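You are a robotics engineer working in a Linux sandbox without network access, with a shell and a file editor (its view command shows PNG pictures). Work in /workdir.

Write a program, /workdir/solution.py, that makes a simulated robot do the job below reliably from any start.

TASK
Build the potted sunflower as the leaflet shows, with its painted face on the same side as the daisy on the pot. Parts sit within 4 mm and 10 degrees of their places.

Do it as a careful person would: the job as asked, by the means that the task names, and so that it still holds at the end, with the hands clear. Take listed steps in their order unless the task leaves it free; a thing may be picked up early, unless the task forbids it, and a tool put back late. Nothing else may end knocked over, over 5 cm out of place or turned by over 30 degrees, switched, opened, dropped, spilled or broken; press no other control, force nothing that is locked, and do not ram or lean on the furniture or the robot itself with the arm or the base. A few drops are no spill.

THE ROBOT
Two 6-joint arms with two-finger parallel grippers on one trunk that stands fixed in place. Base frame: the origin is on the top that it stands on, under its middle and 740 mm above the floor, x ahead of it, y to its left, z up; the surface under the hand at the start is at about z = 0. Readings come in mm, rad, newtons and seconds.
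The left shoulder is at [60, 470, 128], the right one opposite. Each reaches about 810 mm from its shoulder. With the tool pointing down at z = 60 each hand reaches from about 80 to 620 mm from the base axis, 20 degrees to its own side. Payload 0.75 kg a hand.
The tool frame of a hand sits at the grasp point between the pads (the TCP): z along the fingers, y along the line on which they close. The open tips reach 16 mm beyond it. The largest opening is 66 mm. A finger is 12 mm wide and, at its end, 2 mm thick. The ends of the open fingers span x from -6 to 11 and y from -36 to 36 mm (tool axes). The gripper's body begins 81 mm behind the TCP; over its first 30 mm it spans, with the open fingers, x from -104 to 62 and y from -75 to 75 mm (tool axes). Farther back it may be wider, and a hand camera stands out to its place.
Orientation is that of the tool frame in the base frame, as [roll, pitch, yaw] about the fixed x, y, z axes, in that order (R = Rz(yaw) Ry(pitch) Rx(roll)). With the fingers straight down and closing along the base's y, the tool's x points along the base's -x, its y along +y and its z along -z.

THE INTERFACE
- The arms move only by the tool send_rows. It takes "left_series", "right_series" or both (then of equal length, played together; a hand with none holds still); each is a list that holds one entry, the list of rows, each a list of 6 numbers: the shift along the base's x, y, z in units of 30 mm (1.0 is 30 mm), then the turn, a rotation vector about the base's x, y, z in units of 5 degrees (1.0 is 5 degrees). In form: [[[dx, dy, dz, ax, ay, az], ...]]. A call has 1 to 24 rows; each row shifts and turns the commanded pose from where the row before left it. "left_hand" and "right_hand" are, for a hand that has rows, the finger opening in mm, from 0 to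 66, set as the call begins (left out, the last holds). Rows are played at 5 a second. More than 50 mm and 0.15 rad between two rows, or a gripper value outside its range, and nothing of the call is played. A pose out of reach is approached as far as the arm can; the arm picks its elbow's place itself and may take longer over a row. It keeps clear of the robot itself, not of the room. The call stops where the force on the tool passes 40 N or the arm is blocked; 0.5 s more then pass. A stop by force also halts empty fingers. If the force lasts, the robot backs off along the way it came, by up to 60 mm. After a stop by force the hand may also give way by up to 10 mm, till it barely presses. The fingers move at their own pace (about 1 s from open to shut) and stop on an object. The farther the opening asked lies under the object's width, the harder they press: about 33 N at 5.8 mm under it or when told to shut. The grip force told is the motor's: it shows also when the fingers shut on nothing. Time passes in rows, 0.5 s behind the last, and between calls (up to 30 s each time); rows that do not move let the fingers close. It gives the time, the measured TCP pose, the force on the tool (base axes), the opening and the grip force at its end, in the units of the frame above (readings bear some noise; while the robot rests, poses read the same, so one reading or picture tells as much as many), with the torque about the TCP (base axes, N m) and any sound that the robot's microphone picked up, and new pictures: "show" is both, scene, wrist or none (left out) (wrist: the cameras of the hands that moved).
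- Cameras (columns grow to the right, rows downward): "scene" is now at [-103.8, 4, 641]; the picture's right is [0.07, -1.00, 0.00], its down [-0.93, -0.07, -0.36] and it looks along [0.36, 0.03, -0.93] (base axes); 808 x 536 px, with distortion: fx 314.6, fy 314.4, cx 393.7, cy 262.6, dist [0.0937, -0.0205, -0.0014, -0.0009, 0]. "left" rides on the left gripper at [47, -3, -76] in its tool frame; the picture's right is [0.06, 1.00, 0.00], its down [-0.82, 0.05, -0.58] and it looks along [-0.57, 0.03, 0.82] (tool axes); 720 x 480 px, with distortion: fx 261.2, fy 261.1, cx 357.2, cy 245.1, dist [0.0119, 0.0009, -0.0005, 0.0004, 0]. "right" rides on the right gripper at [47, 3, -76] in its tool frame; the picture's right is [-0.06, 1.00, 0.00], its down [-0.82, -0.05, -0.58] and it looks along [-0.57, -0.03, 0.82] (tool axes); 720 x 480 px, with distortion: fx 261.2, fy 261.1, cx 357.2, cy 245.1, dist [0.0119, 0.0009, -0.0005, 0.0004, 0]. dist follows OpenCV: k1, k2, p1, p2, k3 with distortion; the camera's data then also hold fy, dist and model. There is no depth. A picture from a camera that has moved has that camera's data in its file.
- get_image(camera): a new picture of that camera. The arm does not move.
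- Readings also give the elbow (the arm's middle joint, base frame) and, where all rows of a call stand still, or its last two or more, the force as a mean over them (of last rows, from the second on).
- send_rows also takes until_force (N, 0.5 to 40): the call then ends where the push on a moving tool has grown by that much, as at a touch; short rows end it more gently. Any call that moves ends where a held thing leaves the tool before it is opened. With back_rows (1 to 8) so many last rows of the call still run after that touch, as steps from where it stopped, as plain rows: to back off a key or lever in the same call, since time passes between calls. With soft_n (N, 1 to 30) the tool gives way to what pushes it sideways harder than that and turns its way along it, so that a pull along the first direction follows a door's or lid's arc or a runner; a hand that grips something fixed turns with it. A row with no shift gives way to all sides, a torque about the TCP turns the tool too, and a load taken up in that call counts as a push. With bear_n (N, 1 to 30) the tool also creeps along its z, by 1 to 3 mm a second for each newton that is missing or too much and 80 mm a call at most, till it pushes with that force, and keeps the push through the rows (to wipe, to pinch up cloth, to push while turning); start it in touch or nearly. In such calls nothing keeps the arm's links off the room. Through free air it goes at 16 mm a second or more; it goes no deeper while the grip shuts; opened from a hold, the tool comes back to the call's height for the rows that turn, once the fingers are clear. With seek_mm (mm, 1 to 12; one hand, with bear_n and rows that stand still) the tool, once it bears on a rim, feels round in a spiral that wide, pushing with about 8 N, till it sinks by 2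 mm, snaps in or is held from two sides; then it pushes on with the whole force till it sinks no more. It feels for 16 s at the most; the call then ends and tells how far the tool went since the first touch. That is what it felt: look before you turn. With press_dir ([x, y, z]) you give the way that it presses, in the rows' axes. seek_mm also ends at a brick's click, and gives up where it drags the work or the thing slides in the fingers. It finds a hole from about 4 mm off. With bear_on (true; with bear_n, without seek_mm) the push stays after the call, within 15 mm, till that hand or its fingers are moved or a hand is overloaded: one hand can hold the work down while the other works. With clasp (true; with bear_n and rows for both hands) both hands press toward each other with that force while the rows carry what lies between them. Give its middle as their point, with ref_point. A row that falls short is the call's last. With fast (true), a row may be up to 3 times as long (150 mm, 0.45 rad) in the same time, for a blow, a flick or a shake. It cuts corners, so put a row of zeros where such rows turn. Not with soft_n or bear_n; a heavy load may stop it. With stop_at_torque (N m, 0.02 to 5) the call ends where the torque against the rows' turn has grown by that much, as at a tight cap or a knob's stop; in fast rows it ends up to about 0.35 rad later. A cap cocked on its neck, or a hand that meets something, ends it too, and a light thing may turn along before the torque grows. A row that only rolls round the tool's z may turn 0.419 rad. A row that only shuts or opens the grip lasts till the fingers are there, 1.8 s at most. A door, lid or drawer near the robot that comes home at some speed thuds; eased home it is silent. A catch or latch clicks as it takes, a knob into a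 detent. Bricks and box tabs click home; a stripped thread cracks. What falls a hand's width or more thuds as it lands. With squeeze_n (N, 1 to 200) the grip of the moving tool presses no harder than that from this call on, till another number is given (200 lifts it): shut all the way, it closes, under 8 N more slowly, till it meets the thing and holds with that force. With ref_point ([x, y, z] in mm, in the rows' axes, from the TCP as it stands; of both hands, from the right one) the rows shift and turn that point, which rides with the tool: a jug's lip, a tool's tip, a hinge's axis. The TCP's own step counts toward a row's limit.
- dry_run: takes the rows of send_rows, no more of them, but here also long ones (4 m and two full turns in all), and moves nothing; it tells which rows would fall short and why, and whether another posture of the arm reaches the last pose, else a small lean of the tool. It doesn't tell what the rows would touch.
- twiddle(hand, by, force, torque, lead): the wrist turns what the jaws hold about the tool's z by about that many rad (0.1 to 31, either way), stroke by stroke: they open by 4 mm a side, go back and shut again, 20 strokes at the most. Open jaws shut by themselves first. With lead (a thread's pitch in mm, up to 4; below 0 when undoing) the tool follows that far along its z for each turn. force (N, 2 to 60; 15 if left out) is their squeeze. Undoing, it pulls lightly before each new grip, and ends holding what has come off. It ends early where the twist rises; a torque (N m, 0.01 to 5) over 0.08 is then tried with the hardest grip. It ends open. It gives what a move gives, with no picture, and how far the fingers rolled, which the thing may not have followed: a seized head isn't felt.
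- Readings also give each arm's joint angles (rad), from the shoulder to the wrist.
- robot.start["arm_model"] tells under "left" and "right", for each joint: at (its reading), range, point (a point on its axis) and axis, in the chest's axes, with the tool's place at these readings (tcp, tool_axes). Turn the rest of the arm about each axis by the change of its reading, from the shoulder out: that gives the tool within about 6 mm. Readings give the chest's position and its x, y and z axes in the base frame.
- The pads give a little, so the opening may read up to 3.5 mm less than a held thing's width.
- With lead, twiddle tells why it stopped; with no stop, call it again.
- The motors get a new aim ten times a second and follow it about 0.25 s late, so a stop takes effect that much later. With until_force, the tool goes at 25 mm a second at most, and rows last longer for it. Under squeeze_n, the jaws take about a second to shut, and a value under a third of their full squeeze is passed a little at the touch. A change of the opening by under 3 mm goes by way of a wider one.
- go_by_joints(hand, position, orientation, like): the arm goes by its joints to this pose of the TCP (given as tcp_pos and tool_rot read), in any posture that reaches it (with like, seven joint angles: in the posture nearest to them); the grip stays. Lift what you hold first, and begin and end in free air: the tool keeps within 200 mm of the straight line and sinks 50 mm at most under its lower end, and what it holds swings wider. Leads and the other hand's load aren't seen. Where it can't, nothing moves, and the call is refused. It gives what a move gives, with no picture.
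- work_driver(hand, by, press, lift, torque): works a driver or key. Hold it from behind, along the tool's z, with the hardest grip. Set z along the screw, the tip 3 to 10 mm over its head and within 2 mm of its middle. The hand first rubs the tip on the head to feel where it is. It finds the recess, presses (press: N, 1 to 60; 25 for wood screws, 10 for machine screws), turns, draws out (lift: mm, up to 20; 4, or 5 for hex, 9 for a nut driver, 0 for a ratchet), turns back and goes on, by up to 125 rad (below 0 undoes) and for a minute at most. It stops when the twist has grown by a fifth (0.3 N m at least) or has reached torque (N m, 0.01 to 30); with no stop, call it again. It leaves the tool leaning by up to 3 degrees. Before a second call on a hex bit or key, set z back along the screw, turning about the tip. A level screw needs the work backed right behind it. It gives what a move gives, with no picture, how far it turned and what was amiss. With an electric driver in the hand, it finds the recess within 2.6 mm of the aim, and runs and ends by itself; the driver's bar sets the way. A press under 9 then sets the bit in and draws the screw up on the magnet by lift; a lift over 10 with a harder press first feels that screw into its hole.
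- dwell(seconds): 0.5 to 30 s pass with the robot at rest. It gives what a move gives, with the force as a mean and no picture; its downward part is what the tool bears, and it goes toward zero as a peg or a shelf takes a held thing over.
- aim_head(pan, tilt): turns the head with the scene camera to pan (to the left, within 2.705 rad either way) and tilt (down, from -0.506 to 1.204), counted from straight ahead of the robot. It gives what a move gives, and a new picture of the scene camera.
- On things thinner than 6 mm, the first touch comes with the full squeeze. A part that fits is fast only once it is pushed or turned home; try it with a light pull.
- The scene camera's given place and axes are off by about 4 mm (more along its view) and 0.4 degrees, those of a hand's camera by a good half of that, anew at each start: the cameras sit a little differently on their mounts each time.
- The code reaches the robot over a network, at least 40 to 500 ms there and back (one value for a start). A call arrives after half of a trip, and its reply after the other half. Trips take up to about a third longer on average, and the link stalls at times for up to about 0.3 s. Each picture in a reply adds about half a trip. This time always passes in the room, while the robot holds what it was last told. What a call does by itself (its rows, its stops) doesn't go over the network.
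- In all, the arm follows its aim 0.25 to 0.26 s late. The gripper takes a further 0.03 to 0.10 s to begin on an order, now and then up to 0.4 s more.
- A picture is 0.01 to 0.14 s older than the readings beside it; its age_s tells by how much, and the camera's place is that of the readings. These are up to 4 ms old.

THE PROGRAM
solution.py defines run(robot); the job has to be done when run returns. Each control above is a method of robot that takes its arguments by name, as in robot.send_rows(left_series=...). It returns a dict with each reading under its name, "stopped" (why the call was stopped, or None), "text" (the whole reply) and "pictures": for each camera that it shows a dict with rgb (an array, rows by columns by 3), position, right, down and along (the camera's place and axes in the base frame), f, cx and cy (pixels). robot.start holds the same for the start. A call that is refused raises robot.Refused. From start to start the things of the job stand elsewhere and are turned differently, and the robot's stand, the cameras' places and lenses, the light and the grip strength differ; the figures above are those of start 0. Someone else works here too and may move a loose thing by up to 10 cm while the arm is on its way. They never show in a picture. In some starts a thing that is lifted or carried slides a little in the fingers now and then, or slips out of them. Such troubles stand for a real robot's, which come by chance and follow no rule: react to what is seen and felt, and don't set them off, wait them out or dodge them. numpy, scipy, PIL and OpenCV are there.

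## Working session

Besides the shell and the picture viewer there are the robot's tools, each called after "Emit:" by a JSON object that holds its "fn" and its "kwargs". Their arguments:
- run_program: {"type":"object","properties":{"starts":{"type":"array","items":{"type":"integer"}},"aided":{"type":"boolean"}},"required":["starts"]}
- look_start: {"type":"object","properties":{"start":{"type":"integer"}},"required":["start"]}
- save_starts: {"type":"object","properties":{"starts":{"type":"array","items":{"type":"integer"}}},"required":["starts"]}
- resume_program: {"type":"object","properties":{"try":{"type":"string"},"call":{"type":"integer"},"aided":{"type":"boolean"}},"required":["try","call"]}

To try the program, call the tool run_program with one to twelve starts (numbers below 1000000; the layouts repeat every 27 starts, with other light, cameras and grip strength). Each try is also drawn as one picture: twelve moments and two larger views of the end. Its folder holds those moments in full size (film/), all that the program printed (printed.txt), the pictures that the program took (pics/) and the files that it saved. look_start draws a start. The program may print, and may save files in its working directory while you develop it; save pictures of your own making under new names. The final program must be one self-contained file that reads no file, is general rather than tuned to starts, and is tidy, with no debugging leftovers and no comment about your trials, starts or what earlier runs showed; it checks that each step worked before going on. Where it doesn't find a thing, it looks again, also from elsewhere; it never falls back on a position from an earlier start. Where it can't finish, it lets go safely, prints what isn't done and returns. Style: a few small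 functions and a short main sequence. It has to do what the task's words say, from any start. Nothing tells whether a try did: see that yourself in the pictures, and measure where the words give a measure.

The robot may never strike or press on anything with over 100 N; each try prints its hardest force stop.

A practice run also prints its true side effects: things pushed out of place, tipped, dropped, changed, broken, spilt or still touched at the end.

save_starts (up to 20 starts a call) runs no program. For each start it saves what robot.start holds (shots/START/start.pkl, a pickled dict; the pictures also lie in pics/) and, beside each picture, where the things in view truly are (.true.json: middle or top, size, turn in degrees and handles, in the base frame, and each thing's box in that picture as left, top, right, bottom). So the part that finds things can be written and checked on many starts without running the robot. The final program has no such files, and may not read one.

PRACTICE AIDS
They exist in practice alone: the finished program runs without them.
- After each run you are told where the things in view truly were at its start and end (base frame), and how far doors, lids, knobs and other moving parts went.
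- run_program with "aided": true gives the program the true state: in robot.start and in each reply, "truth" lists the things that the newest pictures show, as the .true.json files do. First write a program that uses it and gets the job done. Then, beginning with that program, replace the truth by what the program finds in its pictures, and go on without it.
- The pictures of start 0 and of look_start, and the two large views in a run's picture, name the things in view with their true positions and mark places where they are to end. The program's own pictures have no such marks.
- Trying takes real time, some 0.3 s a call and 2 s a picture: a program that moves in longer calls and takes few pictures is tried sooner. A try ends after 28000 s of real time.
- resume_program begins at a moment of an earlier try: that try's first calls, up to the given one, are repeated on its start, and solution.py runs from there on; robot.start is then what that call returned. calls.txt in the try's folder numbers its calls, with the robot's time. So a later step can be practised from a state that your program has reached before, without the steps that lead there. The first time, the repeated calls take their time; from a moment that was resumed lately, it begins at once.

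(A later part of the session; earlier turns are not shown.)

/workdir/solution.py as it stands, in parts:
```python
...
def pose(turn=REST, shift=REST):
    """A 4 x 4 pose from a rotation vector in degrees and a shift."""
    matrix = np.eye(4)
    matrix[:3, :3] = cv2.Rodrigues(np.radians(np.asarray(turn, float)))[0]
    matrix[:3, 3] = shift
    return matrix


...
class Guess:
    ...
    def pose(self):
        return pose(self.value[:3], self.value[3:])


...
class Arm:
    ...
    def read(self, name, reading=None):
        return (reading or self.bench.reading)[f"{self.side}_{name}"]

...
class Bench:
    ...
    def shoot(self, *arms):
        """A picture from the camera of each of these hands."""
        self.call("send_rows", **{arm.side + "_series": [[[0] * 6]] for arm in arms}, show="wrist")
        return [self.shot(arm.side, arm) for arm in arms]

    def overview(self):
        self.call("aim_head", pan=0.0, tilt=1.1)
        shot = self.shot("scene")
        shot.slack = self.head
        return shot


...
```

```bash
cd /workdir && cat > tmp/t72.py <<'EOF'
import sys,pickle,time
def load(p):
    g={}; exec(open(p).read(),g); return g
import numpy as np; np.set_printoptions(precision=2,suppress=True,linewidth=200)
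for d in sys.argv[1:]:
    R=pickle.load(open(d+'/log.pkl','rb')); P=[r for r in R[1:] if r.get('pictures')]
    for p in('tmp/final_v18.py','solution.py'):
        g=load(p); it=iter(P)
        class Rob: start=R[0]
        def call(b,c,**k): b.reading=next(it)
        g['Bench'].call=call; g['park']=lambda *a:0; g['look']=lambda b,a,*x,**k:b.shoot(a)[0]
        b=g['Bench'](Rob); t=time.process_time(); g['prepare'](b); b.overview(); g['survey'](b,[],['stem']); g['locate'](b,'stem')
        print(d[-3:],b.things['pot'].pose()[:3,3],round(g['yaw_of'](b.things['pot'].pose()),2),b.things['stem'].pose()[:3,3],b.left.offsets.value,b.right.offsets.value,b.walls,round(time.process_time()-t,1))
EOF
python3 tmp/t72.py runs/032_*
```

```text
100 [168.85  44.63   0.  ] -65.01 [ 201.2 -110.9   10. ] [-0.53 -0.3   0.18  1.95  0.39  0.65] [-0.15 -0.17  0.32  0.34 -0.1   0.03] [680 640] 32.9
100 [168.88  44.61   0.  ] -64.99 [ 201.15 -110.91    9.98] [-0.53 -0.29  0.17  1.95  0.39  0.64] [-0.15 -0.17  0.32  0.33 -0.1   0.03] [680 640] 33.6
101 [138.32  10.59  -0.  ] -96.24 [ 191.29 -114.71    9.45] [ 0.66  0.17 -0.15 -1.28  1.34  2.49] [ 0.32  0.18 -0.06 -0.72  1.74 -1.26] [680 641] 36.2
101 [138.29  10.6   -0.  ] -96.23 [ 191.27 -114.71    9.44] [ 0.67  0.17 -0.15 -1.28  1.34  2.5 ] [ 0.32  0.18 -0.05 -0.72  1.74 -1.25] [680 641] 33.9
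102 [175.27 -23.55  -0.  ] 77.73 [ 196.83 -164.24    9.78] [-0.85 -0.05 -0.32  1.22  2.22 -0.98] [ 0.5   0.17 -0.34 -0.11 -0.18  1.14] [680 591] 31.3
102 [175.33 -23.55  -0.  ] 77.75 [ 196.87 -164.27    9.82] [-0.86 -0.05 -0.32  1.23  2.22 -0.98] [ 0.5   0.17 -0.34 -0.11 -0.18  1.15] [680 591] 25.6
103 [122.65  36.84  -0.  ] -167.84 [ 165.85 -111.27    9.1 ] [ 0.13 -0.06  0.22 -1.44  1.94  2.05] [ 0.14 -0.05 -0.33  1.84 -0.09 -0.61] [680 643] 34.9
103 [122.65  36.84  -0.  ] -167.78 [ 165.85 -111.28    9.1 ] [ 0.13 -0.06  0.22 -1.43  1.94  2.04] [ 0.14 -0.05 -0.33  1.84 -0.09 -0.61] [680 643] 34.4
104 [153.74  43.36  -0.  ] 118.01 [ 195.69 -109.74   10.09] [ 0.43  0.34  0.49 -3.11  1.45  0.63] [-0.22 -0.25 -0.52  2.87 -0.11  0.9 ] [680 643] 30.2
104 [153.79  43.38  -0.  ] 117.99 [ 195.75 -109.73   10.12] [ 0.42  0.33  0.5  -3.12  1.44  0.63] [-0.22 -0.26 -0.51  2.87 -0.12  0.9 ] [680 643] 30.5
105 [117.53  62.4   -0.  ] -89.32 [ 200.94 -121.18    7.85] [ 0.57  0.61 -0.63 -1.07  1.47  1.74] [0.18 0.35 0.06 0.67 0.12 0.07] [680 641] 26.5
105 [117.55  62.4   -0.  ] -89.29 [ 200.94 -121.18    7.84] [ 0.57  0.61 -0.63 -1.06  1.47  1.73] [0.18 0.35 0.06 0.67 0.12 0.07] [680 641] 26.7
```

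Emit:
{"fn": "run_program", "kwargs": {"starts": [212,213,214,215,216,217,218,219,220,221,222,223], "aided": false}}

```text
start 212: the program ran to its end; ended at 754 s after 422 calls; force stops 0; side effects: none; picture: runs/034_start212/film.png
truly, at the start (base frame, mm): daisy pot middle [158.0, 39.0, 36.0], turned 118.0 degrees; square stem middle [198.0, -115.0, 86.0], turned -90.0 degrees; leaf pair middle [170.0, -299.0, 16.0], turned -4.0 degrees; disc clip middle [-4.0, -147.0, 21.0], turned -128.0 degrees; sunflower disc middle [160.0, 249.0, 70.0], turned -69.0 degrees; sunflower leaflet middle [383.0, 89.0, 133.0], turned -84.0 degrees; flower parts board middle [148.0, -170.0, 20.0], turned -90.0 degrees; sunflower disc holder middle [163.0, 250.0, 16.0], turned -69.0 degrees
truly, at the end (base frame, mm): daisy pot middle [158.0, 39.0, 36.0], turned 118.0 degrees; square stem middle [158.0, 39.0, 112.0], turned -152.0 degrees; leaf pair middle [157.0, 39.0, 114.0], turned -64.0 degrees; disc clip middle [158.0, 40.0, 192.0], turned 117.0 degrees; sunflower disc middle [157.0, 40.0, 254.0], turned 117.0 degrees; sunflower disc holder middle [163.0, 251.0, 16.0], turned -69.0 degrees; brush box middle [270.0, -723.0, 10.0], turned 1.0 degrees; sunflower leaflet middle [383.0, 89.0, 133.0], turned -84.0 degrees; flower parts board middle [147.0, -172.0, 20.0], turned -90.0 degrees
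the sunflower is built

start 213: the program ran to its end; ended at 840 s after 418 calls; force stops 0; side effects: none; picture: runs/034_start213/film.png
truly, at the start (base frame, mm): daisy pot middle [123.0, 62.0, 36.0], turned -90.0 degrees; square stem middle [205.0, -123.0, 86.0], turned -89.0 degrees; leaf pair middle [105.0, -254.0, 25.0], turned 148.0 degrees; disc clip middle [228.0, -212.0, 30.0], turned 159.0 degrees; sunflower disc middle [203.0, 243.0, 70.0], turned -105.0 degrees; sunflower leaflet middle [391.0, 40.0, 133.0], turned -84.0 degrees; sunflower disc holder middle [206.0, 243.0, 16.0], turned -105.0 degrees; flower parts board middle [156.0, -179.0, 20.0], turned -89.0 degrees
truly, at the end (base frame, mm): daisy pot middle [123.0, 62.0, 36.0], turned -90.0 degrees; square stem middle [123.0, 62.0, 112.0], turned 0.0 degrees; leaf pair middle [123.0, 62.0, 114.0], turned -92.0 degrees; disc clip middle [122.0, 62.0, 192.0], turned -91.0 degrees; sunflower disc middle [123.0, 63.0, 254.0], turned -91.0 degrees; sunflower disc holder middle [204.0, 244.0, 16.0], turned -104.0 degrees; brush box middle [270.0, -723.0, 10.0], turned 1.0 degrees; flower parts board middle [155.0, -182.0, 20.0], turned -89.0 degrees
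the sunflower is built

start 214: the program ran to its end; ended at 825 s after 420 calls; force stops 0; side effects: none; picture: runs/034_start214/film.png
truly, at the start (base frame, mm): daisy pot middle [187.0, 35.0, 36.0], turned -99.0 degrees; square stem middle [195.0, -123.0, 86.0], turned -93.0 degrees; leaf pair middle [56.0, -136.0, 25.0], turned 179.0 degrees; disc clip middle [156.0, -309.0, 19.0], turned 92.0 degrees; sunflower disc middle [198.0, 291.0, 70.0], turned -57.0 degrees; sunflower leaflet middle [386.0, 43.0, 133.0], turned -88.0 degrees; flower parts board middle [142.0, -175.0, 20.0], turned -93.0 degrees; sunflower disc holder middle [200.0, 292.0, 16.0], turned -57.0 degrees
truly, at the end (base frame, mm): daisy pot middle [187.0, 35.0, 36.0], turned -99.0 degrees; square stem middle [187.0, 35.0, 112.0], turned -99.0 degrees; leaf pair middle [187.0, 35.0, 114.0], turned 80.0 degrees; disc clip middle [187.0, 35.0, 192.0], turned -99.0 degrees; sunflower disc middle [187.0, 36.0, 254.0], turned -99.0 degrees; sunflower disc holder middle [199.0, 294.0, 16.0], turned -57.0 degrees; brush box middle [270.0, -723.0, 10.0], turned 1.0 degrees; flower parts board middle [141.0, -176.0, 20.0], turned -93.0 degrees
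the sunflower is built

start 215: the program ran to its end; ended at 728 s after 393 calls; force stops 0; side effects: none; picture: runs/034_start215/film.png
truly, at the start (base frame, mm): daisy pot middle [180.0, 65.0, 36.0], turned -103.0 degrees; square stem middle [198.0, -115.0, 86.0], turned -90.0 degrees; leaf pair middle [25.0, -220.0, 16.0], turned 31.0 degrees; disc clip middle [156.0, -291.0, 21.0], turned 13.0 degrees; sunflower disc middle [123.0, 290.0, 70.0], turned -115.0 degrees; sunflower leaflet middle [383.0, 76.0, 133.0], turned -89.0 degrees; flower parts board middle [148.0, -170.0, 20.0], turned -90.0 degrees; sunflower disc holder middle [125.0, 289.0, 16.0], turned -115.0 degrees
truly, at the end (base frame, mm): daisy pot middle [180.0, 66.0, 36.0], turned -103.0 degrees; square stem middle [180.0, 66.0, 112.0], turned -13.0 degrees; leaf pair middle [180.0, 66.0, 114.0], turned 77.0 degrees; disc clip middle [179.0, 66.0, 191.0], turned -103.0 degrees; sunflower disc middle [178.0, 66.0, 254.0], turned -104.0 degrees; sunflower disc holder middle [125.0, 289.0, 16.0], turned -114.0 degrees; brush box middle [270.0, -723.0, 10.0], turned 1.0 degrees; sunflower leaflet middle [383.0, 76.0, 133.0], turned -89.0 degrees; flower parts board middle [147.0, -172.0, 20.0], turned -90.0 degrees
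the sunflower is built

start 216: the program ran to its end; ended at 906 s after 439 calls; force stops 0; side effects: none; picture: runs/034_start216/film.png
truly, at the start (base frame, mm): daisy pot middle [147.0, 35.0, 36.0], turned -111.0 degrees; square stem middle [198.0, -115.0, 86.0], turned -90.0 degrees; leaf pair middle [263.0, -324.0, 16.0], turned -53.0 degrees; disc clip middle [3.0, -158.0, 21.0], turned 25.0 degrees; sunflower disc middle [163.0, 242.0, 70.0], turned -67.0 degrees; sunflower leaflet middle [383.0, 70.0, 133.0], turned -83.0 degrees; sunflower disc holder middle [165.0, 243.0, 16.0], turned -67.0 degrees; flower parts board middle [148.0, -170.0, 20.0], turned -90.0 degrees
truly, at the end (base frame, mm): daisy pot middle [96.0, 102.0, 36.0], turned -113.0 degrees; square stem middle [97.0, 102.0, 112.0], turned -23.0 degrees; leaf pair middle [97.0, 103.0, 114.0], turned 66.0 degrees; disc clip middle [97.0, 102.0, 192.0], turned 66.0 degrees; sunflower disc middle [98.0, 101.0, 254.0], turned -114.0 degrees; sunflower disc holder middle [165.0, 242.0, 16.0], turned -67.0 degrees; brush box middle [270.0, -723.0, 10.0], turned 1.0 degrees; sunflower leaflet middle [383.0, 70.0, 133.0], turned -83.0 degrees; flower parts board middle [147.0, -172.0, 20.0], turned -90.0 degrees
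the pot is not where it was seen
the sunflower is built

start 217: the program ran to its end; ended at 885 s after 408 calls; force stops 0; side effects: none; picture: runs/034_start217/film.png
truly, at the start (base frame, mm): daisy pot middle [124.0, 54.0, 36.0], turned -83.0 degrees; square stem middle [115.0, -124.0, 86.0], turned -80.0 degrees; leaf pair middle [7.0, -248.0, 25.0], turned -107.0 degrees; disc clip middle [42.0, -93.0, 30.0], turned 31.0 degrees; sunflower disc middle [114.0, 277.0, 70.0], turned -76.0 degrees; sunflower leaflet middle [337.0, 88.0, 133.0], turned -97.0 degrees; flower parts board middle [75.0, -186.0, 20.0], turned -80.0 degrees; sunflower disc holder middle [117.0, 278.0, 16.0], turned -76.0 degrees
truly, at the end (base frame, mm): daisy pot middle [124.0, 54.0, 36.0], turned -83.0 degrees; square stem middle [124.0, 54.0, 112.0], turned 6.0 degrees; leaf pair middle [124.0, 53.0, 114.0], turned 96.0 degrees; disc clip middle [123.0, 54.0, 192.0], turned 95.0 degrees; sunflower disc middle [123.0, 55.0, 254.0], turned -85.0 degrees; sunflower disc holder middle [118.0, 279.0, 16.0], turned -76.0 degrees; sunflower leaflet middle [337.0, 88.0, 133.0], turned -97.0 degrees; brush box middle [220.0, -723.0, 10.0], turned 1.0 degrees; flower parts board middle [75.0, -190.0, 20.0], turned -80.0 degrees
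the sunflower is built

start 218: the program ran to its end; ended at 887 s after 451 calls; force stops 0; side effects: none; picture: runs/034_start218/film.png
truly, at the start (base frame, mm): daisy pot middle [145.0, 10.0, 36.0], turned -71.0 degrees; square stem middle [177.0, -169.0, 86.0], turned -92.0 degrees; leaf pair middle [34.0, -216.0, 25.0], turned 157.0 degrees; disc clip middle [102.0, -317.0, 30.0], turned -167.0 degrees; sunflower disc middle [171.0, 165.0, 70.0], turned -75.0 degrees; flower parts board middle [125.0, -223.0, 20.0], turned -92.0 degrees; sunflower leaflet middle [372.0, 92.0, 133.0], turned -99.0 degrees; sunflower disc holder middle [173.0, 165.0, 16.0], turned -75.0 degrees
truly, at the end (base frame, mm): daisy pot middle [119.0, -52.0, 36.0], turned -73.0 degrees; square stem middle [119.0, -51.0, 112.0], turned -163.0 degrees; leaf pair middle [119.0, -52.0, 114.0], turned 108.0 degrees; disc clip middle [118.0, -51.0, 192.0], turned 108.0 degrees; sunflower disc middle [119.0, -50.0, 254.0], turned -72.0 degrees; flower parts board middle [124.0, -226.0, 20.0], turned -92.0 degrees; sunflower leaflet middle [372.0, 92.0, 133.0], turned -99.0 degrees; sunflower disc holder middle [174.0, 167.0, 16.0], turned -76.0 degrees; brush box middle [270.0, -773.0, 10.0], turned 1.0 degrees
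the pot is not where it was seen
the sunflower is built

start 219: the program ran to its end; ended at 862 s after 404 calls; force stops 0; side effects: none; picture: runs/034_start219/film.png
truly, at the start (base frame, mm): daisy pot middle [148.0, 64.0, 36.0], turned -79.0 degrees; square stem middle [191.0, -109.0, 86.0], turned -91.0 degrees; leaf pair middle [284.0, -257.0, 16.0], turned -32.0 degrees; disc clip middle [165.0, -296.0, 21.0], turned -105.0 degrees; sunflower disc middle [122.0, 286.0, 70.0], turned -105.0 degrees; sunflower leaflet middle [362.0, 66.0, 133.0], turned -88.0 degrees; flower parts board middle [140.0, -163.0, 20.0], turned -91.0 degrees; sunflower disc holder middle [124.0, 286.0, 16.0], turned -105.0 degrees
truly, at the end (base frame, mm): daisy pot middle [148.0, 64.0, 36.0], turned -79.0 degrees; square stem middle [148.0, 64.0, 112.0], turned 11.0 degrees; leaf pair middle [149.0, 64.0, 114.0], turned 101.0 degrees; disc clip middle [148.0, 64.0, 192.0], turned -80.0 degrees; sunflower disc middle [146.0, 63.0, 254.0], turned -80.0 degrees; sunflower disc holder middle [121.0, 287.0, 16.0], turned -105.0 degrees; brush box middle [270.0, -723.0, 10.0], turned 1.0 degrees; sunflower leaflet middle [362.0, 66.0, 133.0], turned -88.0 degrees; flower parts board middle [140.0, -163.0, 20.0], turned -91.0 degrees
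the sunflower is built

start 220: the program ran to its end; ended at 854 s after 398 calls; force stops 0; side effects: none; picture: runs/034_start220/film.png
truly, at the start (base frame, mm): daisy pot middle [144.0, 3.0, 36.0], turned 0.0 degrees; square stem middle [188.0, -176.0, 86.0], turned -82.0 degrees; leaf pair middle [131.0, -291.0, 25.0], turned 104.0 degrees; disc clip middle [153.0, -101.0, 21.0], turned -166.0 degrees; sunflower disc middle [189.0, 208.0, 70.0], turned -109.0 degrees; flower parts board middle [146.0, -238.0, 20.0], turned -82.0 degrees; sunflower leaflet middle [381.0, -24.0, 133.0], turned -93.0 degrees; sunflower disc holder middle [192.0, 207.0, 16.0], turned -109.0 degrees
truly, at the end (base frame, mm): daisy pot middle [144.0, 3.0, 36.0], turned 0.0 degrees; square stem middle [144.0, 3.0, 112.0], turned -180.0 degrees; leaf pair middle [144.0, 3.0, 114.0], turned 0.0 degrees; disc clip middle [145.0, 3.0, 192.0], turned -179.0 degrees; sunflower disc middle [146.0, 3.0, 254.0], turned 1.0 degrees; sunflower disc holder middle [191.0, 208.0, 16.0], turned -107.0 degrees; flower parts board middle [145.0, -240.0, 20.0], turned -82.0 degrees; brush box middle [270.0, -773.0, 10.0], turned 1.0 degrees
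the sunflower is built

start 221: the program ran to its end; ended at 917 s after 506 calls; force stops 0; side effects: none; picture: runs/034_start221/film.png
truly, at the start (base frame, mm): daisy pot middle [157.0, 64.0, 36.0], turned -22.0 degrees; square stem middle [210.0, -108.0, 86.0], turned -90.0 degrees; leaf pair middle [184.0, -67.0, 25.0], turned -179.0 degrees; disc clip middle [26.0, -204.0, 21.0], turned -74.0 degrees; sunflower disc middle [124.0, 256.0, 70.0], turned -59.0 degrees; sunflower leaflet middle [389.0, 85.0, 133.0], turned -94.0 degrees; flower parts board middle [159.0, -163.0, 20.0], turned -90.0 degrees; sunflower disc holder middle [126.0, 258.0, 16.0], turned -59.0 degrees
truly, at the end (base frame, mm): daisy pot middle [157.0, 64.0, 36.0], turned -22.0 degrees; square stem middle [157.0, 64.0, 112.0], turned -23.0 degrees; leaf pair middle [157.0, 63.0, 114.0], turned -23.0 degrees; disc clip middle [157.0, 63.0, 192.0], turned -25.0 degrees; sunflower disc middle [159.0, 64.0, 254.0], turned -26.0 degrees; sunflower disc holder middle [127.0, 260.0, 16.0], turned -59.0 degrees; brush box middle [270.0, -723.0, 10.0], turned 1.0 degrees; sunflower leaflet middle [389.0, 85.0, 133.0], turned -94.0 degrees; flower parts board middle [159.0, -164.0, 20.0], turned -90.0 degrees
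the disc does not sit right
the sunflower is built

start 222: the program ran to its end; ended at 733 s after 401 calls; force stops 0; side effects: none; picture: runs/034_start222/film.png
truly, at the start (base frame, mm): daisy pot middle [163.0, 38.0, 36.0], turned 38.0 degrees; square stem middle [198.0, -115.0, 86.0], turned -90.0 degrees; leaf pair middle [128.0, -264.0, 25.0], turned 90.0 degrees; disc clip middle [0.0, -160.0, 21.0], turned 129.0 degrees; sunflower disc middle [175.0, 227.0, 70.0], turned -84.0 degrees; sunflower leaflet middle [385.0, 14.0, 133.0], turned -83.0 degrees; sunflower disc holder middle [177.0, 227.0, 16.0], turned -84.0 degrees; flower parts board middle [148.0, -170.0, 20.0], turned -90.0 degrees
truly, at the end (base frame, mm): daisy pot middle [163.0, 38.0, 36.0], turned 38.0 degrees; square stem middle [163.0, 38.0, 112.0], turned 128.0 degrees; leaf pair middle [163.0, 38.0, 114.0], turned 37.0 degrees; disc clip middle [163.0, 38.0, 192.0], turned -142.0 degrees; sunflower disc middle [164.0, 38.0, 254.0], turned 38.0 degrees; sunflower disc holder middle [175.0, 228.0, 16.0], turned -84.0 degrees; brush box middle [270.0, -723.0, 10.0], turned 1.0 degrees; flower parts board middle [147.0, -172.0, 20.0], turned -90.0 degrees
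the sunflower is built

start 223: the program ran to its end; ended at 844 s after 418 calls; force stops 0; side effects: none; picture: runs/034_start223/film.png
truly, at the start (base frame, mm): daisy pot middle [180.0, 7.0, 36.0], turned 159.0 degrees; square stem middle [192.0, -164.0, 86.0], turned -90.0 degrees; leaf pair middle [125.0, -221.0, 25.0], turned -111.0 degrees; disc clip middle [100.0, -120.0, 30.0], turned 13.0 degrees; sunflower disc middle [194.0, 200.0, 70.0], turned -99.0 degrees; sunflower leaflet middle [379.0, 74.0, 133.0], turned -89.0 degrees; sunflower disc holder middle [196.0, 200.0, 16.0], turned -99.0 degrees; flower parts board middle [142.0, -219.0, 20.0], turned -90.0 degrees
truly, at the end (base frame, mm): daisy pot middle [180.0, 7.0, 36.0], turned 159.0 degrees; square stem middle [180.0, 7.0, 112.0], turned 70.0 degrees; leaf pair middle [180.0, 7.0, 114.0], turned -19.0 degrees; disc clip middle [180.0, 7.0, 192.0], turned 160.0 degrees; sunflower disc middle [179.0, 8.0, 254.0], turned 160.0 degrees; sunflower disc holder middle [195.0, 200.0, 16.0], turned -99.0 degrees; flower parts board middle [141.0, -222.0, 20.0], turned -90.0 degrees; sunflower leaflet middle [379.0, 74.0, 133.0], turned -89.0 degrees; brush box middle [270.0, -773.0, 10.0], turned 1.0 degrees
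the sunflower is built
```

```bash
cd /workdir; sort -k2 -n tmp/memlog.txt | tail -2; tail -1 tmp/memlog.txt; python3 - <<'EOF'
import glob,cv2,numpy as np
ims=[]
for d in sorted(glob.glob('runs/034_*')):
    P=sorted(glob.glob(d+'/pics/*_left.png')+glob.glob(d+'/pics/*_right.png'))[-3:]
    best=None
    for p in P:
        im=cv2.imread(p); b,g,r=[im[...,i].astype(int) for i in range(3)]; s=((g-b>60)&(r>g)).sum()
        if best is None or s>best[0]: best=(s,im)
    im=cv2.resize(best[1],(420,280)); cv2.putText(im,d[-3:],(5,20),0,.7,(255,0,255),2); ims.append(im)
cv2.imwrite('tmp/m.png',np.vstack([np.hstack(ims[i:i+3]) for i in range(0,12,3)]))
EOF
```

```text
06:57:17 2076 1911 oom_kill 1
06:57:07 2082 1904 oom_kill 1
07:16:44 375 3611 oom_kill 1
```

View /workdir/tmp/m.png

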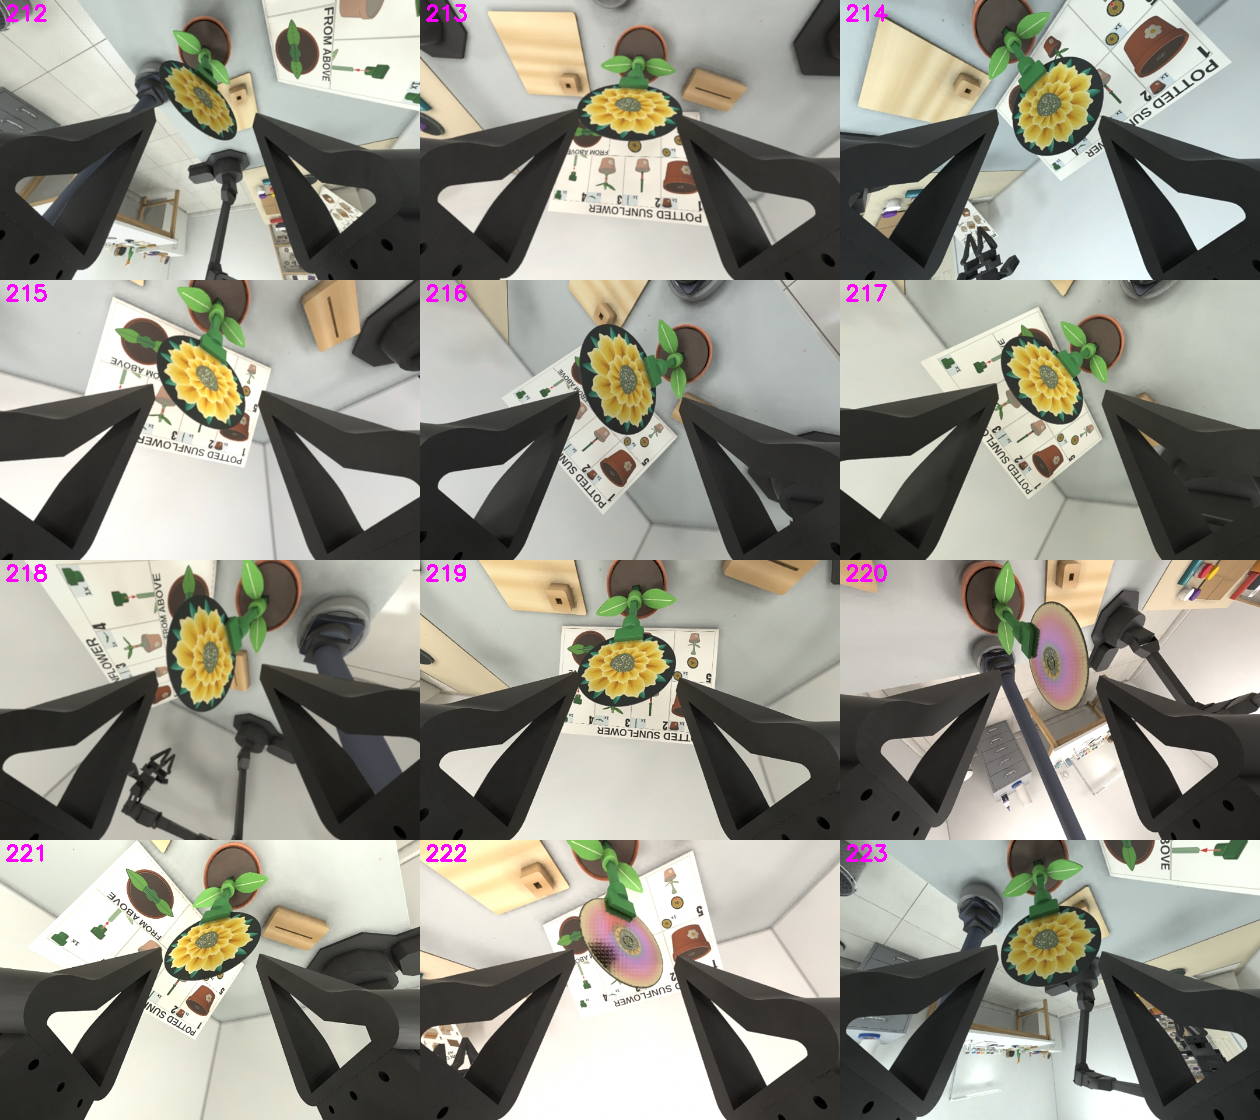

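```bash
cd /workdir && python3 - <<'EOF'
import glob,cv2,numpy as np,json
ims=[]
for d in sorted(glob.glob('runs/034_*')):
    P=sorted(glob.glob(d+'/pics/*_left.png')+glob.glob(d+'/pics/*_right.png'),key=lambda p:int(p.split('/')[-1].split('_')[0]))[-5:]
    best=None
    for p in P:
        im=cv2.imread(p); b,g,r=[im[...,i].astype(int) for i in range(3)]; J=json.load(open(p[:-3]+'json')); s=-J['position'][2]
        if best is None or s>best[0]: best=(s,im)
    im=cv2.resize(best[1],(480,320)); cv2.putText(im,d[-3:],(5,20),0,.7,(255,0,255),2); ims.append(im)
cv2.imwrite('tmp/m.png',np.vstack([np.hstack(ims[i:i+3]) for i in range(0,12,3)]))
EOF
```

```text
(no output)
```

View /workdir/tmp/m.png

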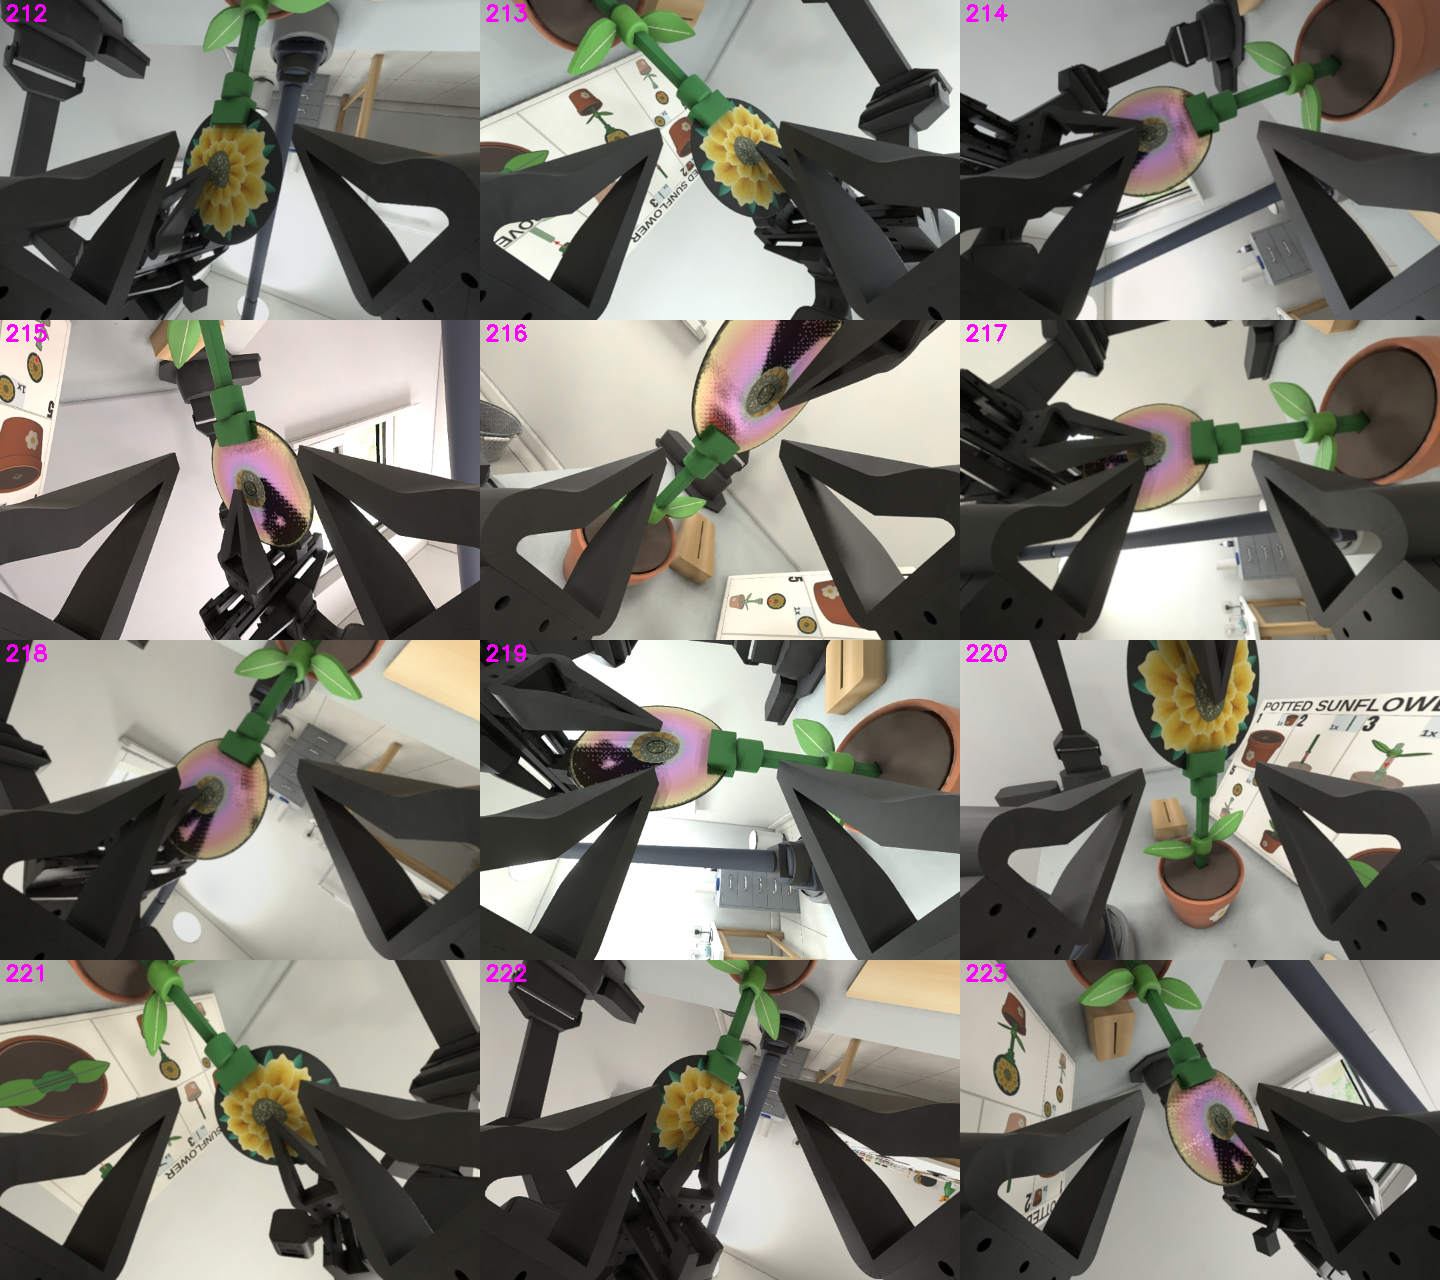

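Emit:
{"fn": "run_program", "kwargs": {"starts": [224,225,226,227,228,229,230,231,232,233,234,238], "aided": false}}

```text
start 224: the program ran to its end; ended at 781 s after 451 calls; force stops 0; side effects: none; picture: runs/035_start224/film.png
truly, at the start (base frame, mm): daisy pot middle [186.0, 76.0, 36.0], turned -88.0 degrees; square stem middle [198.0, -115.0, 86.0], turned -90.0 degrees; leaf pair middle [109.0, -217.0, 25.0], turned 83.0 degrees; disc clip middle [40.0, -210.0, 21.0], turned 48.0 degrees; sunflower disc middle [122.0, 254.0, 70.0], turned -82.0 degrees; sunflower leaflet middle [375.0, 63.0, 133.0], turned -88.0 degrees; flower parts board middle [148.0, -170.0, 20.0], turned -90.0 degrees; sunflower disc holder middle [124.0, 254.0, 16.0], turned -82.0 degrees
truly, at the end (base frame, mm): daisy pot middle [186.0, 76.0, 36.0], turned -88.0 degrees; square stem middle [186.0, 77.0, 112.0], turned 2.0 degrees; leaf pair middle [186.0, 77.0, 114.0], turned 92.0 degrees; disc clip middle [187.0, 77.0, 191.0], turned -87.0 degrees; sunflower disc middle [189.0, 78.0, 254.0], turned -87.0 degrees; sunflower disc holder middle [124.0, 255.0, 16.0], turned -82.0 degrees; brush box middle [270.0, -723.0, 10.0], turned 1.0 degrees; flower parts board middle [148.0, -171.0, 20.0], turned -90.0 degrees; sunflower leaflet middle [375.0, 63.0, 133.0], turned -88.0 degrees
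the disc does not sit right
the sunflower is built

start 225: the program ran to its end; ended at 837 s after 416 calls; force stops 0; side effects: none; picture: runs/035_start225/film.png
truly, at the start (base frame, mm): daisy pot middle [168.0, 57.0, 36.0], turned -101.0 degrees; square stem middle [191.0, -113.0, 86.0], turned -86.0 degrees; leaf pair middle [66.0, -156.0, 25.0], turned -176.0 degrees; disc clip middle [154.0, -252.0, 30.0], turned 25.0 degrees; sunflower disc middle [162.0, 215.0, 70.0], turned -98.0 degrees; sunflower leaflet middle [373.0, 98.0, 133.0], turned -86.0 degrees; flower parts board middle [145.0, -171.0, 20.0], turned -86.0 degrees; sunflower disc holder middle [164.0, 215.0, 16.0], turned -98.0 degrees
truly, at the end (base frame, mm): daisy pot middle [168.0, 57.0, 36.0], turned -101.0 degrees; square stem middle [168.0, 57.0, 112.0], turned 170.0 degrees; leaf pair middle [168.0, 57.0, 114.0], turned 81.0 degrees; disc clip middle [167.0, 57.0, 191.0], turned -100.0 degrees; sunflower disc middle [165.0, 56.0, 254.0], turned -100.0 degrees; sunflower disc holder middle [162.0, 216.0, 16.0], turned -98.0 degrees; brush box middle [270.0, -723.0, 10.0], turned 1.0 degrees; sunflower leaflet middle [373.0, 98.0, 133.0], turned -86.0 degrees; flower parts board middle [144.0, -173.0, 20.0], turned -86.0 degrees
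the sunflower is built

start 226: the program ran to its end; ended at 887 s after 511 calls; force stops 0; side effects: none; picture: runs/035_start226/film.png
truly, at the start (base frame, mm): daisy pot middle [140.0, 60.0, 36.0], turned 142.0 degrees; square stem middle [198.0, -115.0, 86.0], turned -90.0 degrees; leaf pair middle [234.0, -255.0, 25.0], turned -65.0 degrees; disc clip middle [8.0, -194.0, 21.0], turned -156.0 degrees; sunflower disc middle [164.0, 253.0, 70.0], turned -111.0 degrees; sunflower leaflet middle [368.0, 60.0, 133.0], turned -92.0 degrees; flower parts board middle [148.0, -170.0, 20.0], turned -90.0 degrees; sunflower disc holder middle [166.0, 252.0, 16.0], turned -111.0 degrees
truly, at the end (base frame, mm): daisy pot middle [140.0, 60.0, 36.0], turned 142.0 degrees; square stem middle [140.0, 60.0, 112.0], turned -128.0 degrees; leaf pair middle [140.0, 61.0, 114.0], turned 142.0 degrees; disc clip middle [140.0, 60.0, 192.0], turned -37.0 degrees; sunflower disc middle [141.0, 60.0, 254.0], turned 144.0 degrees; sunflower disc holder middle [167.0, 253.0, 16.0], turned -111.0 degrees; brush box middle [270.0, -723.0, 10.0], turned 1.0 degrees; flower parts board middle [147.0, -173.0, 20.0], turned -90.0 degrees; sunflower leaflet middle [368.0, 60.0, 133.0], turned -92.0 degrees
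the disc does not sit right
the sunflower is built

start 227: the program ran to its end; ended at 979 s after 444 calls; force stops 0; side effects: none; picture: runs/035_start227/film.png
truly, at the start (base frame, mm): daisy pot middle [166.0, 50.0, 36.0], turned 23.0 degrees; square stem middle [197.0, -124.0, 86.0], turned -92.0 degrees; leaf pair middle [85.0, -144.0, 25.0], turned -19.0 degrees; disc clip middle [237.0, -192.0, 30.0], turned 94.0 degrees; sunflower disc middle [185.0, 272.0, 70.0], turned -73.0 degrees; sunflower leaflet middle [369.0, 3.0, 133.0], turned -89.0 degrees; flower parts board middle [145.0, -178.0, 20.0], turned -92.0 degrees; sunflower disc holder middle [187.0, 273.0, 16.0], turned -73.0 degrees
truly, at the end (base frame, mm): daisy pot middle [91.0, 116.0, 36.0], turned 30.0 degrees; square stem middle [91.0, 116.0, 112.0], turned -149.0 degrees; leaf pair middle [91.0, 116.0, 114.0], turned -144.0 degrees; disc clip middle [91.0, 116.0, 191.0], turned 31.0 degrees; sunflower disc middle [93.0, 114.0, 254.0], turned 31.0 degrees; sunflower disc holder middle [187.0, 275.0, 16.0], turned -72.0 degrees; brush box middle [270.0, -723.0, 10.0], turned 1.0 degrees; flower parts board middle [144.0, -180.0, 20.0], turned -92.0 degrees
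the pot is not where it was seen
the disc does not sit right
the sunflower is built

start 228: the program ran to its end; ended at 760 s after 412 calls; force stops 0; side effects: none; picture: runs/035_start228/film.png
truly, at the start (base frame, mm): daisy pot middle [146.0, 58.0, 36.0], turned 146.0 degrees; square stem middle [198.0, -115.0, 86.0], turned -90.0 degrees; leaf pair middle [236.0, -311.0, 16.0], turned 176.0 degrees; disc clip middle [74.0, -158.0, 30.0], turned 164.0 degrees; sunflower disc middle [170.0, 223.0, 70.0], turned -115.0 degrees; sunflower leaflet middle [390.0, 57.0, 133.0], turned -94.0 degrees; flower parts board middle [148.0, -170.0, 20.0], turned -90.0 degrees; sunflower disc holder middle [172.0, 222.0, 16.0], turned -115.0 degrees
truly, at the end (base frame, mm): daisy pot middle [146.0, 58.0, 36.0], turned 146.0 degrees; square stem middle [146.0, 58.0, 112.0], turned -124.0 degrees; leaf pair middle [147.0, 57.0, 114.0], turned 145.0 degrees; disc clip middle [146.0, 58.0, 192.0], turned -36.0 degrees; sunflower disc middle [147.0, 57.0, 254.0], turned 144.0 degrees; sunflower disc holder middle [171.0, 224.0, 16.0], turned -115.0 degrees; brush box middle [270.0, -723.0, 10.0], turned 1.0 degrees; flower parts board middle [146.0, -172.0, 20.0], turned -90.0 degrees; sunflower leaflet middle [390.0, 57.0, 133.0], turned -94.0 degrees
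the sunflower is built

start 229: the program ran to its end; ended at 825 s after 411 calls; force stops 0; side effects: none; picture: runs/035_start229/film.png
truly, at the start (base frame, mm): daisy pot middle [164.0, 26.0, 36.0], turned -76.0 degrees; square stem middle [194.0, -104.0, 86.0], turned -89.0 degrees; leaf pair middle [189.0, -248.0, 25.0], turned -176.0 degrees; disc clip middle [321.0, -349.0, 21.0], turned -101.0 degrees; sunflower disc middle [154.0, 258.0, 70.0], turned -122.0 degrees; flower parts board middle [145.0, -160.0, 20.0], turned -89.0 degrees; sunflower leaflet middle [380.0, 133.0, 133.0], turned -92.0 degrees; sunflower disc holder middle [156.0, 257.0, 16.0], turned -122.0 degrees
truly, at the end (base frame, mm): daisy pot middle [164.0, 26.0, 36.0], turned -76.0 degrees; square stem middle [164.0, 27.0, 112.0], turned -166.0 degrees; leaf pair middle [164.0, 27.0, 114.0], turned 105.0 degrees; disc clip middle [164.0, 27.0, 192.0], turned -76.0 degrees; sunflower disc middle [163.0, 25.0, 254.0], turned -76.0 degrees; sunflower disc holder middle [155.0, 259.0, 16.0], turned -122.0 degrees; sunflower leaflet middle [380.0, 133.0, 133.0], turned -92.0 degrees; brush box middle [270.0, -723.0, 10.0], turned 1.0 degrees; flower parts board middle [144.0, -163.0, 20.0], turned -89.0 degrees
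the sunflower is built

start 230: the program ran to its end; ended at 1124 s after 555 calls; force stops 0; side effects: none; picture: runs/035_start230/film.png
truly, at the start (base frame, mm): daisy pot middle [163.0, 46.0, 36.0], turned -115.0 degrees; square stem middle [205.0, -105.0, 86.0], turned -93.0 degrees; leaf pair middle [103.0, -278.0, 16.0], turned 165.0 degrees; disc clip middle [178.0, -175.0, 30.0], turned 58.0 degrees; sunflower disc middle [190.0, 258.0, 70.0], turned -69.0 degrees; sunflower leaflet middle [390.0, 18.0, 133.0], turned -94.0 degrees; flower parts board middle [152.0, -158.0, 20.0], turned -93.0 degrees; sunflower disc holder middle [193.0, 259.0, 16.0], turned -69.0 degrees
truly, at the end (base frame, mm): daisy pot middle [216.0, 104.0, 36.0], turned -110.0 degrees; square stem middle [216.0, 104.0, 112.0], turned -20.0 degrees; leaf pair middle [217.0, 104.0, 114.0], turned -110.0 degrees; disc clip middle [216.0, 105.0, 192.0], turned 71.0 degrees; sunflower disc middle [216.0, 106.0, 254.0], turned -109.0 degrees; sunflower disc holder middle [192.0, 258.0, 16.0], turned -69.0 degrees; brush box middle [270.0, -723.0, 10.0], turned 1.0 degrees; flower parts board middle [152.0, -160.0, 20.0], turned -93.0 degrees
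the pot is not where it was seen
the disc does not sit right
the sunflower is built

start 231: the program ran to its end; ended at 839 s after 416 calls; force stops 0; side effects: none; picture: runs/035_start231/film.png
truly, at the start (base frame, mm): daisy pot middle [152.0, 24.0, 36.0], turned 168.0 degrees; square stem middle [194.0, -110.0, 86.0], turned -93.0 degrees; leaf pair middle [208.0, -304.0, 16.0], turned 4.0 degrees; disc clip middle [93.0, -214.0, 30.0], turned -166.0 degrees; sunflower disc middle [209.0, 225.0, 70.0], turned -82.0 degrees; flower parts board middle [141.0, -163.0, 20.0], turned -93.0 degrees; sunflower disc holder middle [211.0, 225.0, 16.0], turned -82.0 degrees; sunflower leaflet middle [385.0, 96.0, 133.0], turned -90.0 degrees
truly, at the end (base frame, mm): daisy pot middle [152.0, 24.0, 36.0], turned 168.0 degrees; square stem middle [152.0, 25.0, 112.0], turned 78.0 degrees; leaf pair middle [152.0, 25.0, 114.0], turned 169.0 degrees; disc clip middle [152.0, 25.0, 192.0], turned -11.0 degrees; sunflower disc middle [151.0, 27.0, 254.0], turned 169.0 degrees; sunflower disc holder middle [211.0, 226.0, 16.0], turned -82.0 degrees; brush box middle [270.0, -723.0, 10.0], turned 1.0 degrees; sunflower leaflet middle [385.0, 96.0, 133.0], turned -90.0 degrees; flower parts board middle [141.0, -165.0, 20.0], turned -93.0 degrees
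the clip does not sit right
the sunflower is built

start 232: the program ran to its end; ended at 883 s after 478 calls; force stops 0; side effects: none; picture: runs/035_start232/film.png
truly, at the start (base frame, mm): daisy pot middle [169.0, 51.0, 36.0], turned -147.0 degrees; square stem middle [209.0, -120.0, 86.0], turned -89.0 degrees; leaf pair middle [24.0, -224.0, 16.0], turned -65.0 degrees; disc clip middle [183.0, -180.0, 30.0], turned 36.0 degrees; sunflower disc middle [164.0, 226.0, 70.0], turned -124.0 degrees; sunflower leaflet middle [384.0, 17.0, 133.0], turned -90.0 degrees; flower parts board middle [159.0, -175.0, 20.0], turned -89.0 degrees; sunflower disc holder middle [166.0, 225.0, 16.0], turned -124.0 degrees
truly, at the end (base frame, mm): daisy pot middle [124.0, 109.0, 36.0], turned -148.0 degrees; square stem middle [124.0, 109.0, 112.0], turned -59.0 degrees; leaf pair middle [124.0, 110.0, 114.0], turned 31.0 degrees; disc clip middle [124.0, 109.0, 192.0], turned 30.0 degrees; sunflower disc middle [123.0, 108.0, 254.0], turned -150.0 degrees; sunflower disc holder middle [162.0, 228.0, 16.0], turned -122.0 degrees; brush box middle [270.0, -723.0, 10.0], turned 1.0 degrees; flower parts board middle [160.0, -176.0, 20.0], turned -89.0 degrees
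the pot is not where it was seen
the fingers missed the clip
the sunflower is built

start 233: the program ran to its end; ended at 905 s after 491 calls; force stops 0; side effects: none; picture: runs/035_start233/film.png
truly, at the start (base frame, mm): daisy pot middle [124.0, -6.0, 36.0], turned -85.0 degrees; square stem middle [130.0, -155.0, 86.0], turned -96.0 degrees; leaf pair middle [158.0, -345.0, 16.0], turned -14.0 degrees; disc clip middle [93.0, -205.0, 30.0], turned 55.0 degrees; sunflower disc middle [111.0, 247.0, 70.0], turned -111.0 degrees; flower parts board middle [75.0, -204.0, 20.0], turned -96.0 degrees; sunflower leaflet middle [326.0, 17.0, 133.0], turned -93.0 degrees; sunflower disc holder middle [114.0, 246.0, 16.0], turned -111.0 degrees
truly, at the end (base frame, mm): daisy pot middle [124.0, -6.0, 36.0], turned -85.0 degrees; square stem middle [124.0, -6.0, 112.0], turned -175.0 degrees; leaf pair middle [125.0, -6.0, 114.0], turned -83.0 degrees; disc clip middle [124.0, -6.0, 192.0], turned 94.0 degrees; sunflower disc middle [126.0, -7.0, 254.0], turned -86.0 degrees; sunflower disc holder middle [114.0, 246.0, 16.0], turned -111.0 degrees; flower parts board middle [74.0, -206.0, 20.0], turned -96.0 degrees
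another grasp of the leaf pair is needed
the sunflower is built

start 234: the program ran to its end; ended at 1136 s after 575 calls; force stops 0; side effects: none; picture: runs/035_start234/film.png
truly, at the start (base frame, mm): daisy pot middle [177.0, 40.0, 36.0], turned -116.0 degrees; square stem middle [198.0, -115.0, 86.0], turned -90.0 degrees; leaf pair middle [37.0, -164.0, 19.0], turned 32.0 degrees; disc clip middle [205.0, -187.0, 30.0], turned 39.0 degrees; sunflower disc middle [126.0, 240.0, 70.0], turned -73.0 degrees; sunflower leaflet middle [383.0, 48.0, 133.0], turned -90.0 degrees; flower parts board middle [148.0, -170.0, 20.0], turned -90.0 degrees; sunflower disc holder middle [128.0, 241.0, 16.0], turned -73.0 degrees
truly, at the end (base frame, mm): daisy pot middle [177.0, 40.0, 36.0], turned -116.0 degrees; square stem middle [178.0, 40.0, 112.0], turned -26.0 degrees; leaf pair middle [177.0, 40.0, 114.0], turned -119.0 degrees; disc clip middle [178.0, 41.0, 192.0], turned 65.0 degrees; sunflower disc middle [177.0, 41.0, 254.0], turned -115.0 degrees; sunflower disc holder middle [128.0, 242.0, 16.0], turned -73.0 degrees; brush box middle [270.0, -723.0, 10.0], turned 1.0 degrees; flower parts board middle [147.0, -172.0, 20.0], turned -90.0 degrees; sunflower leaflet middle [383.0, 48.0, 133.0], turned -90.0 degrees
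the disc does not sit right
the disc does not sit right
the sunflower is built

start 238: the program ran to its end; ended at 816 s after 425 calls; force stops 0; side effects: none; picture: runs/035_start238/film.png
truly, at the start (base frame, mm): daisy pot middle [127.0, 35.0, 36.0], turned -168.0 degrees; square stem middle [169.0, -114.0, 86.0], turned -80.0 degrees; leaf pair middle [109.0, -280.0, 25.0], turned -41.0 degrees; disc clip middle [295.0, -220.0, 21.0], turned 139.0 degrees; sunflower disc middle [192.0, 293.0, 70.0], turned -92.0 degrees; sunflower leaflet middle [386.0, 114.0, 133.0], turned -87.0 degrees; flower parts board middle [129.0, -177.0, 20.0], turned -80.0 degrees; sunflower disc holder middle [195.0, 293.0, 16.0], turned -92.0 degrees
truly, at the end (base frame, mm): daisy pot middle [127.0, 35.0, 36.0], turned -168.0 degrees; square stem middle [127.0, 35.0, 112.0], turned 102.0 degrees; leaf pair middle [127.0, 34.0, 114.0], turned 12.0 degrees; disc clip middle [127.0, 34.0, 192.0], turned -169.0 degrees; sunflower disc middle [126.0, 36.0, 254.0], turned -169.0 degrees; sunflower disc holder middle [194.0, 293.0, 16.0], turned -92.0 degrees; sunflower leaflet middle [386.0, 114.0, 133.0], turned -87.0 degrees; brush box middle [270.0, -723.0, 10.0], turned 1.0 degrees; flower parts board middle [128.0, -178.0, 20.0], turned -80.0 degrees
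the sunflower is built
```

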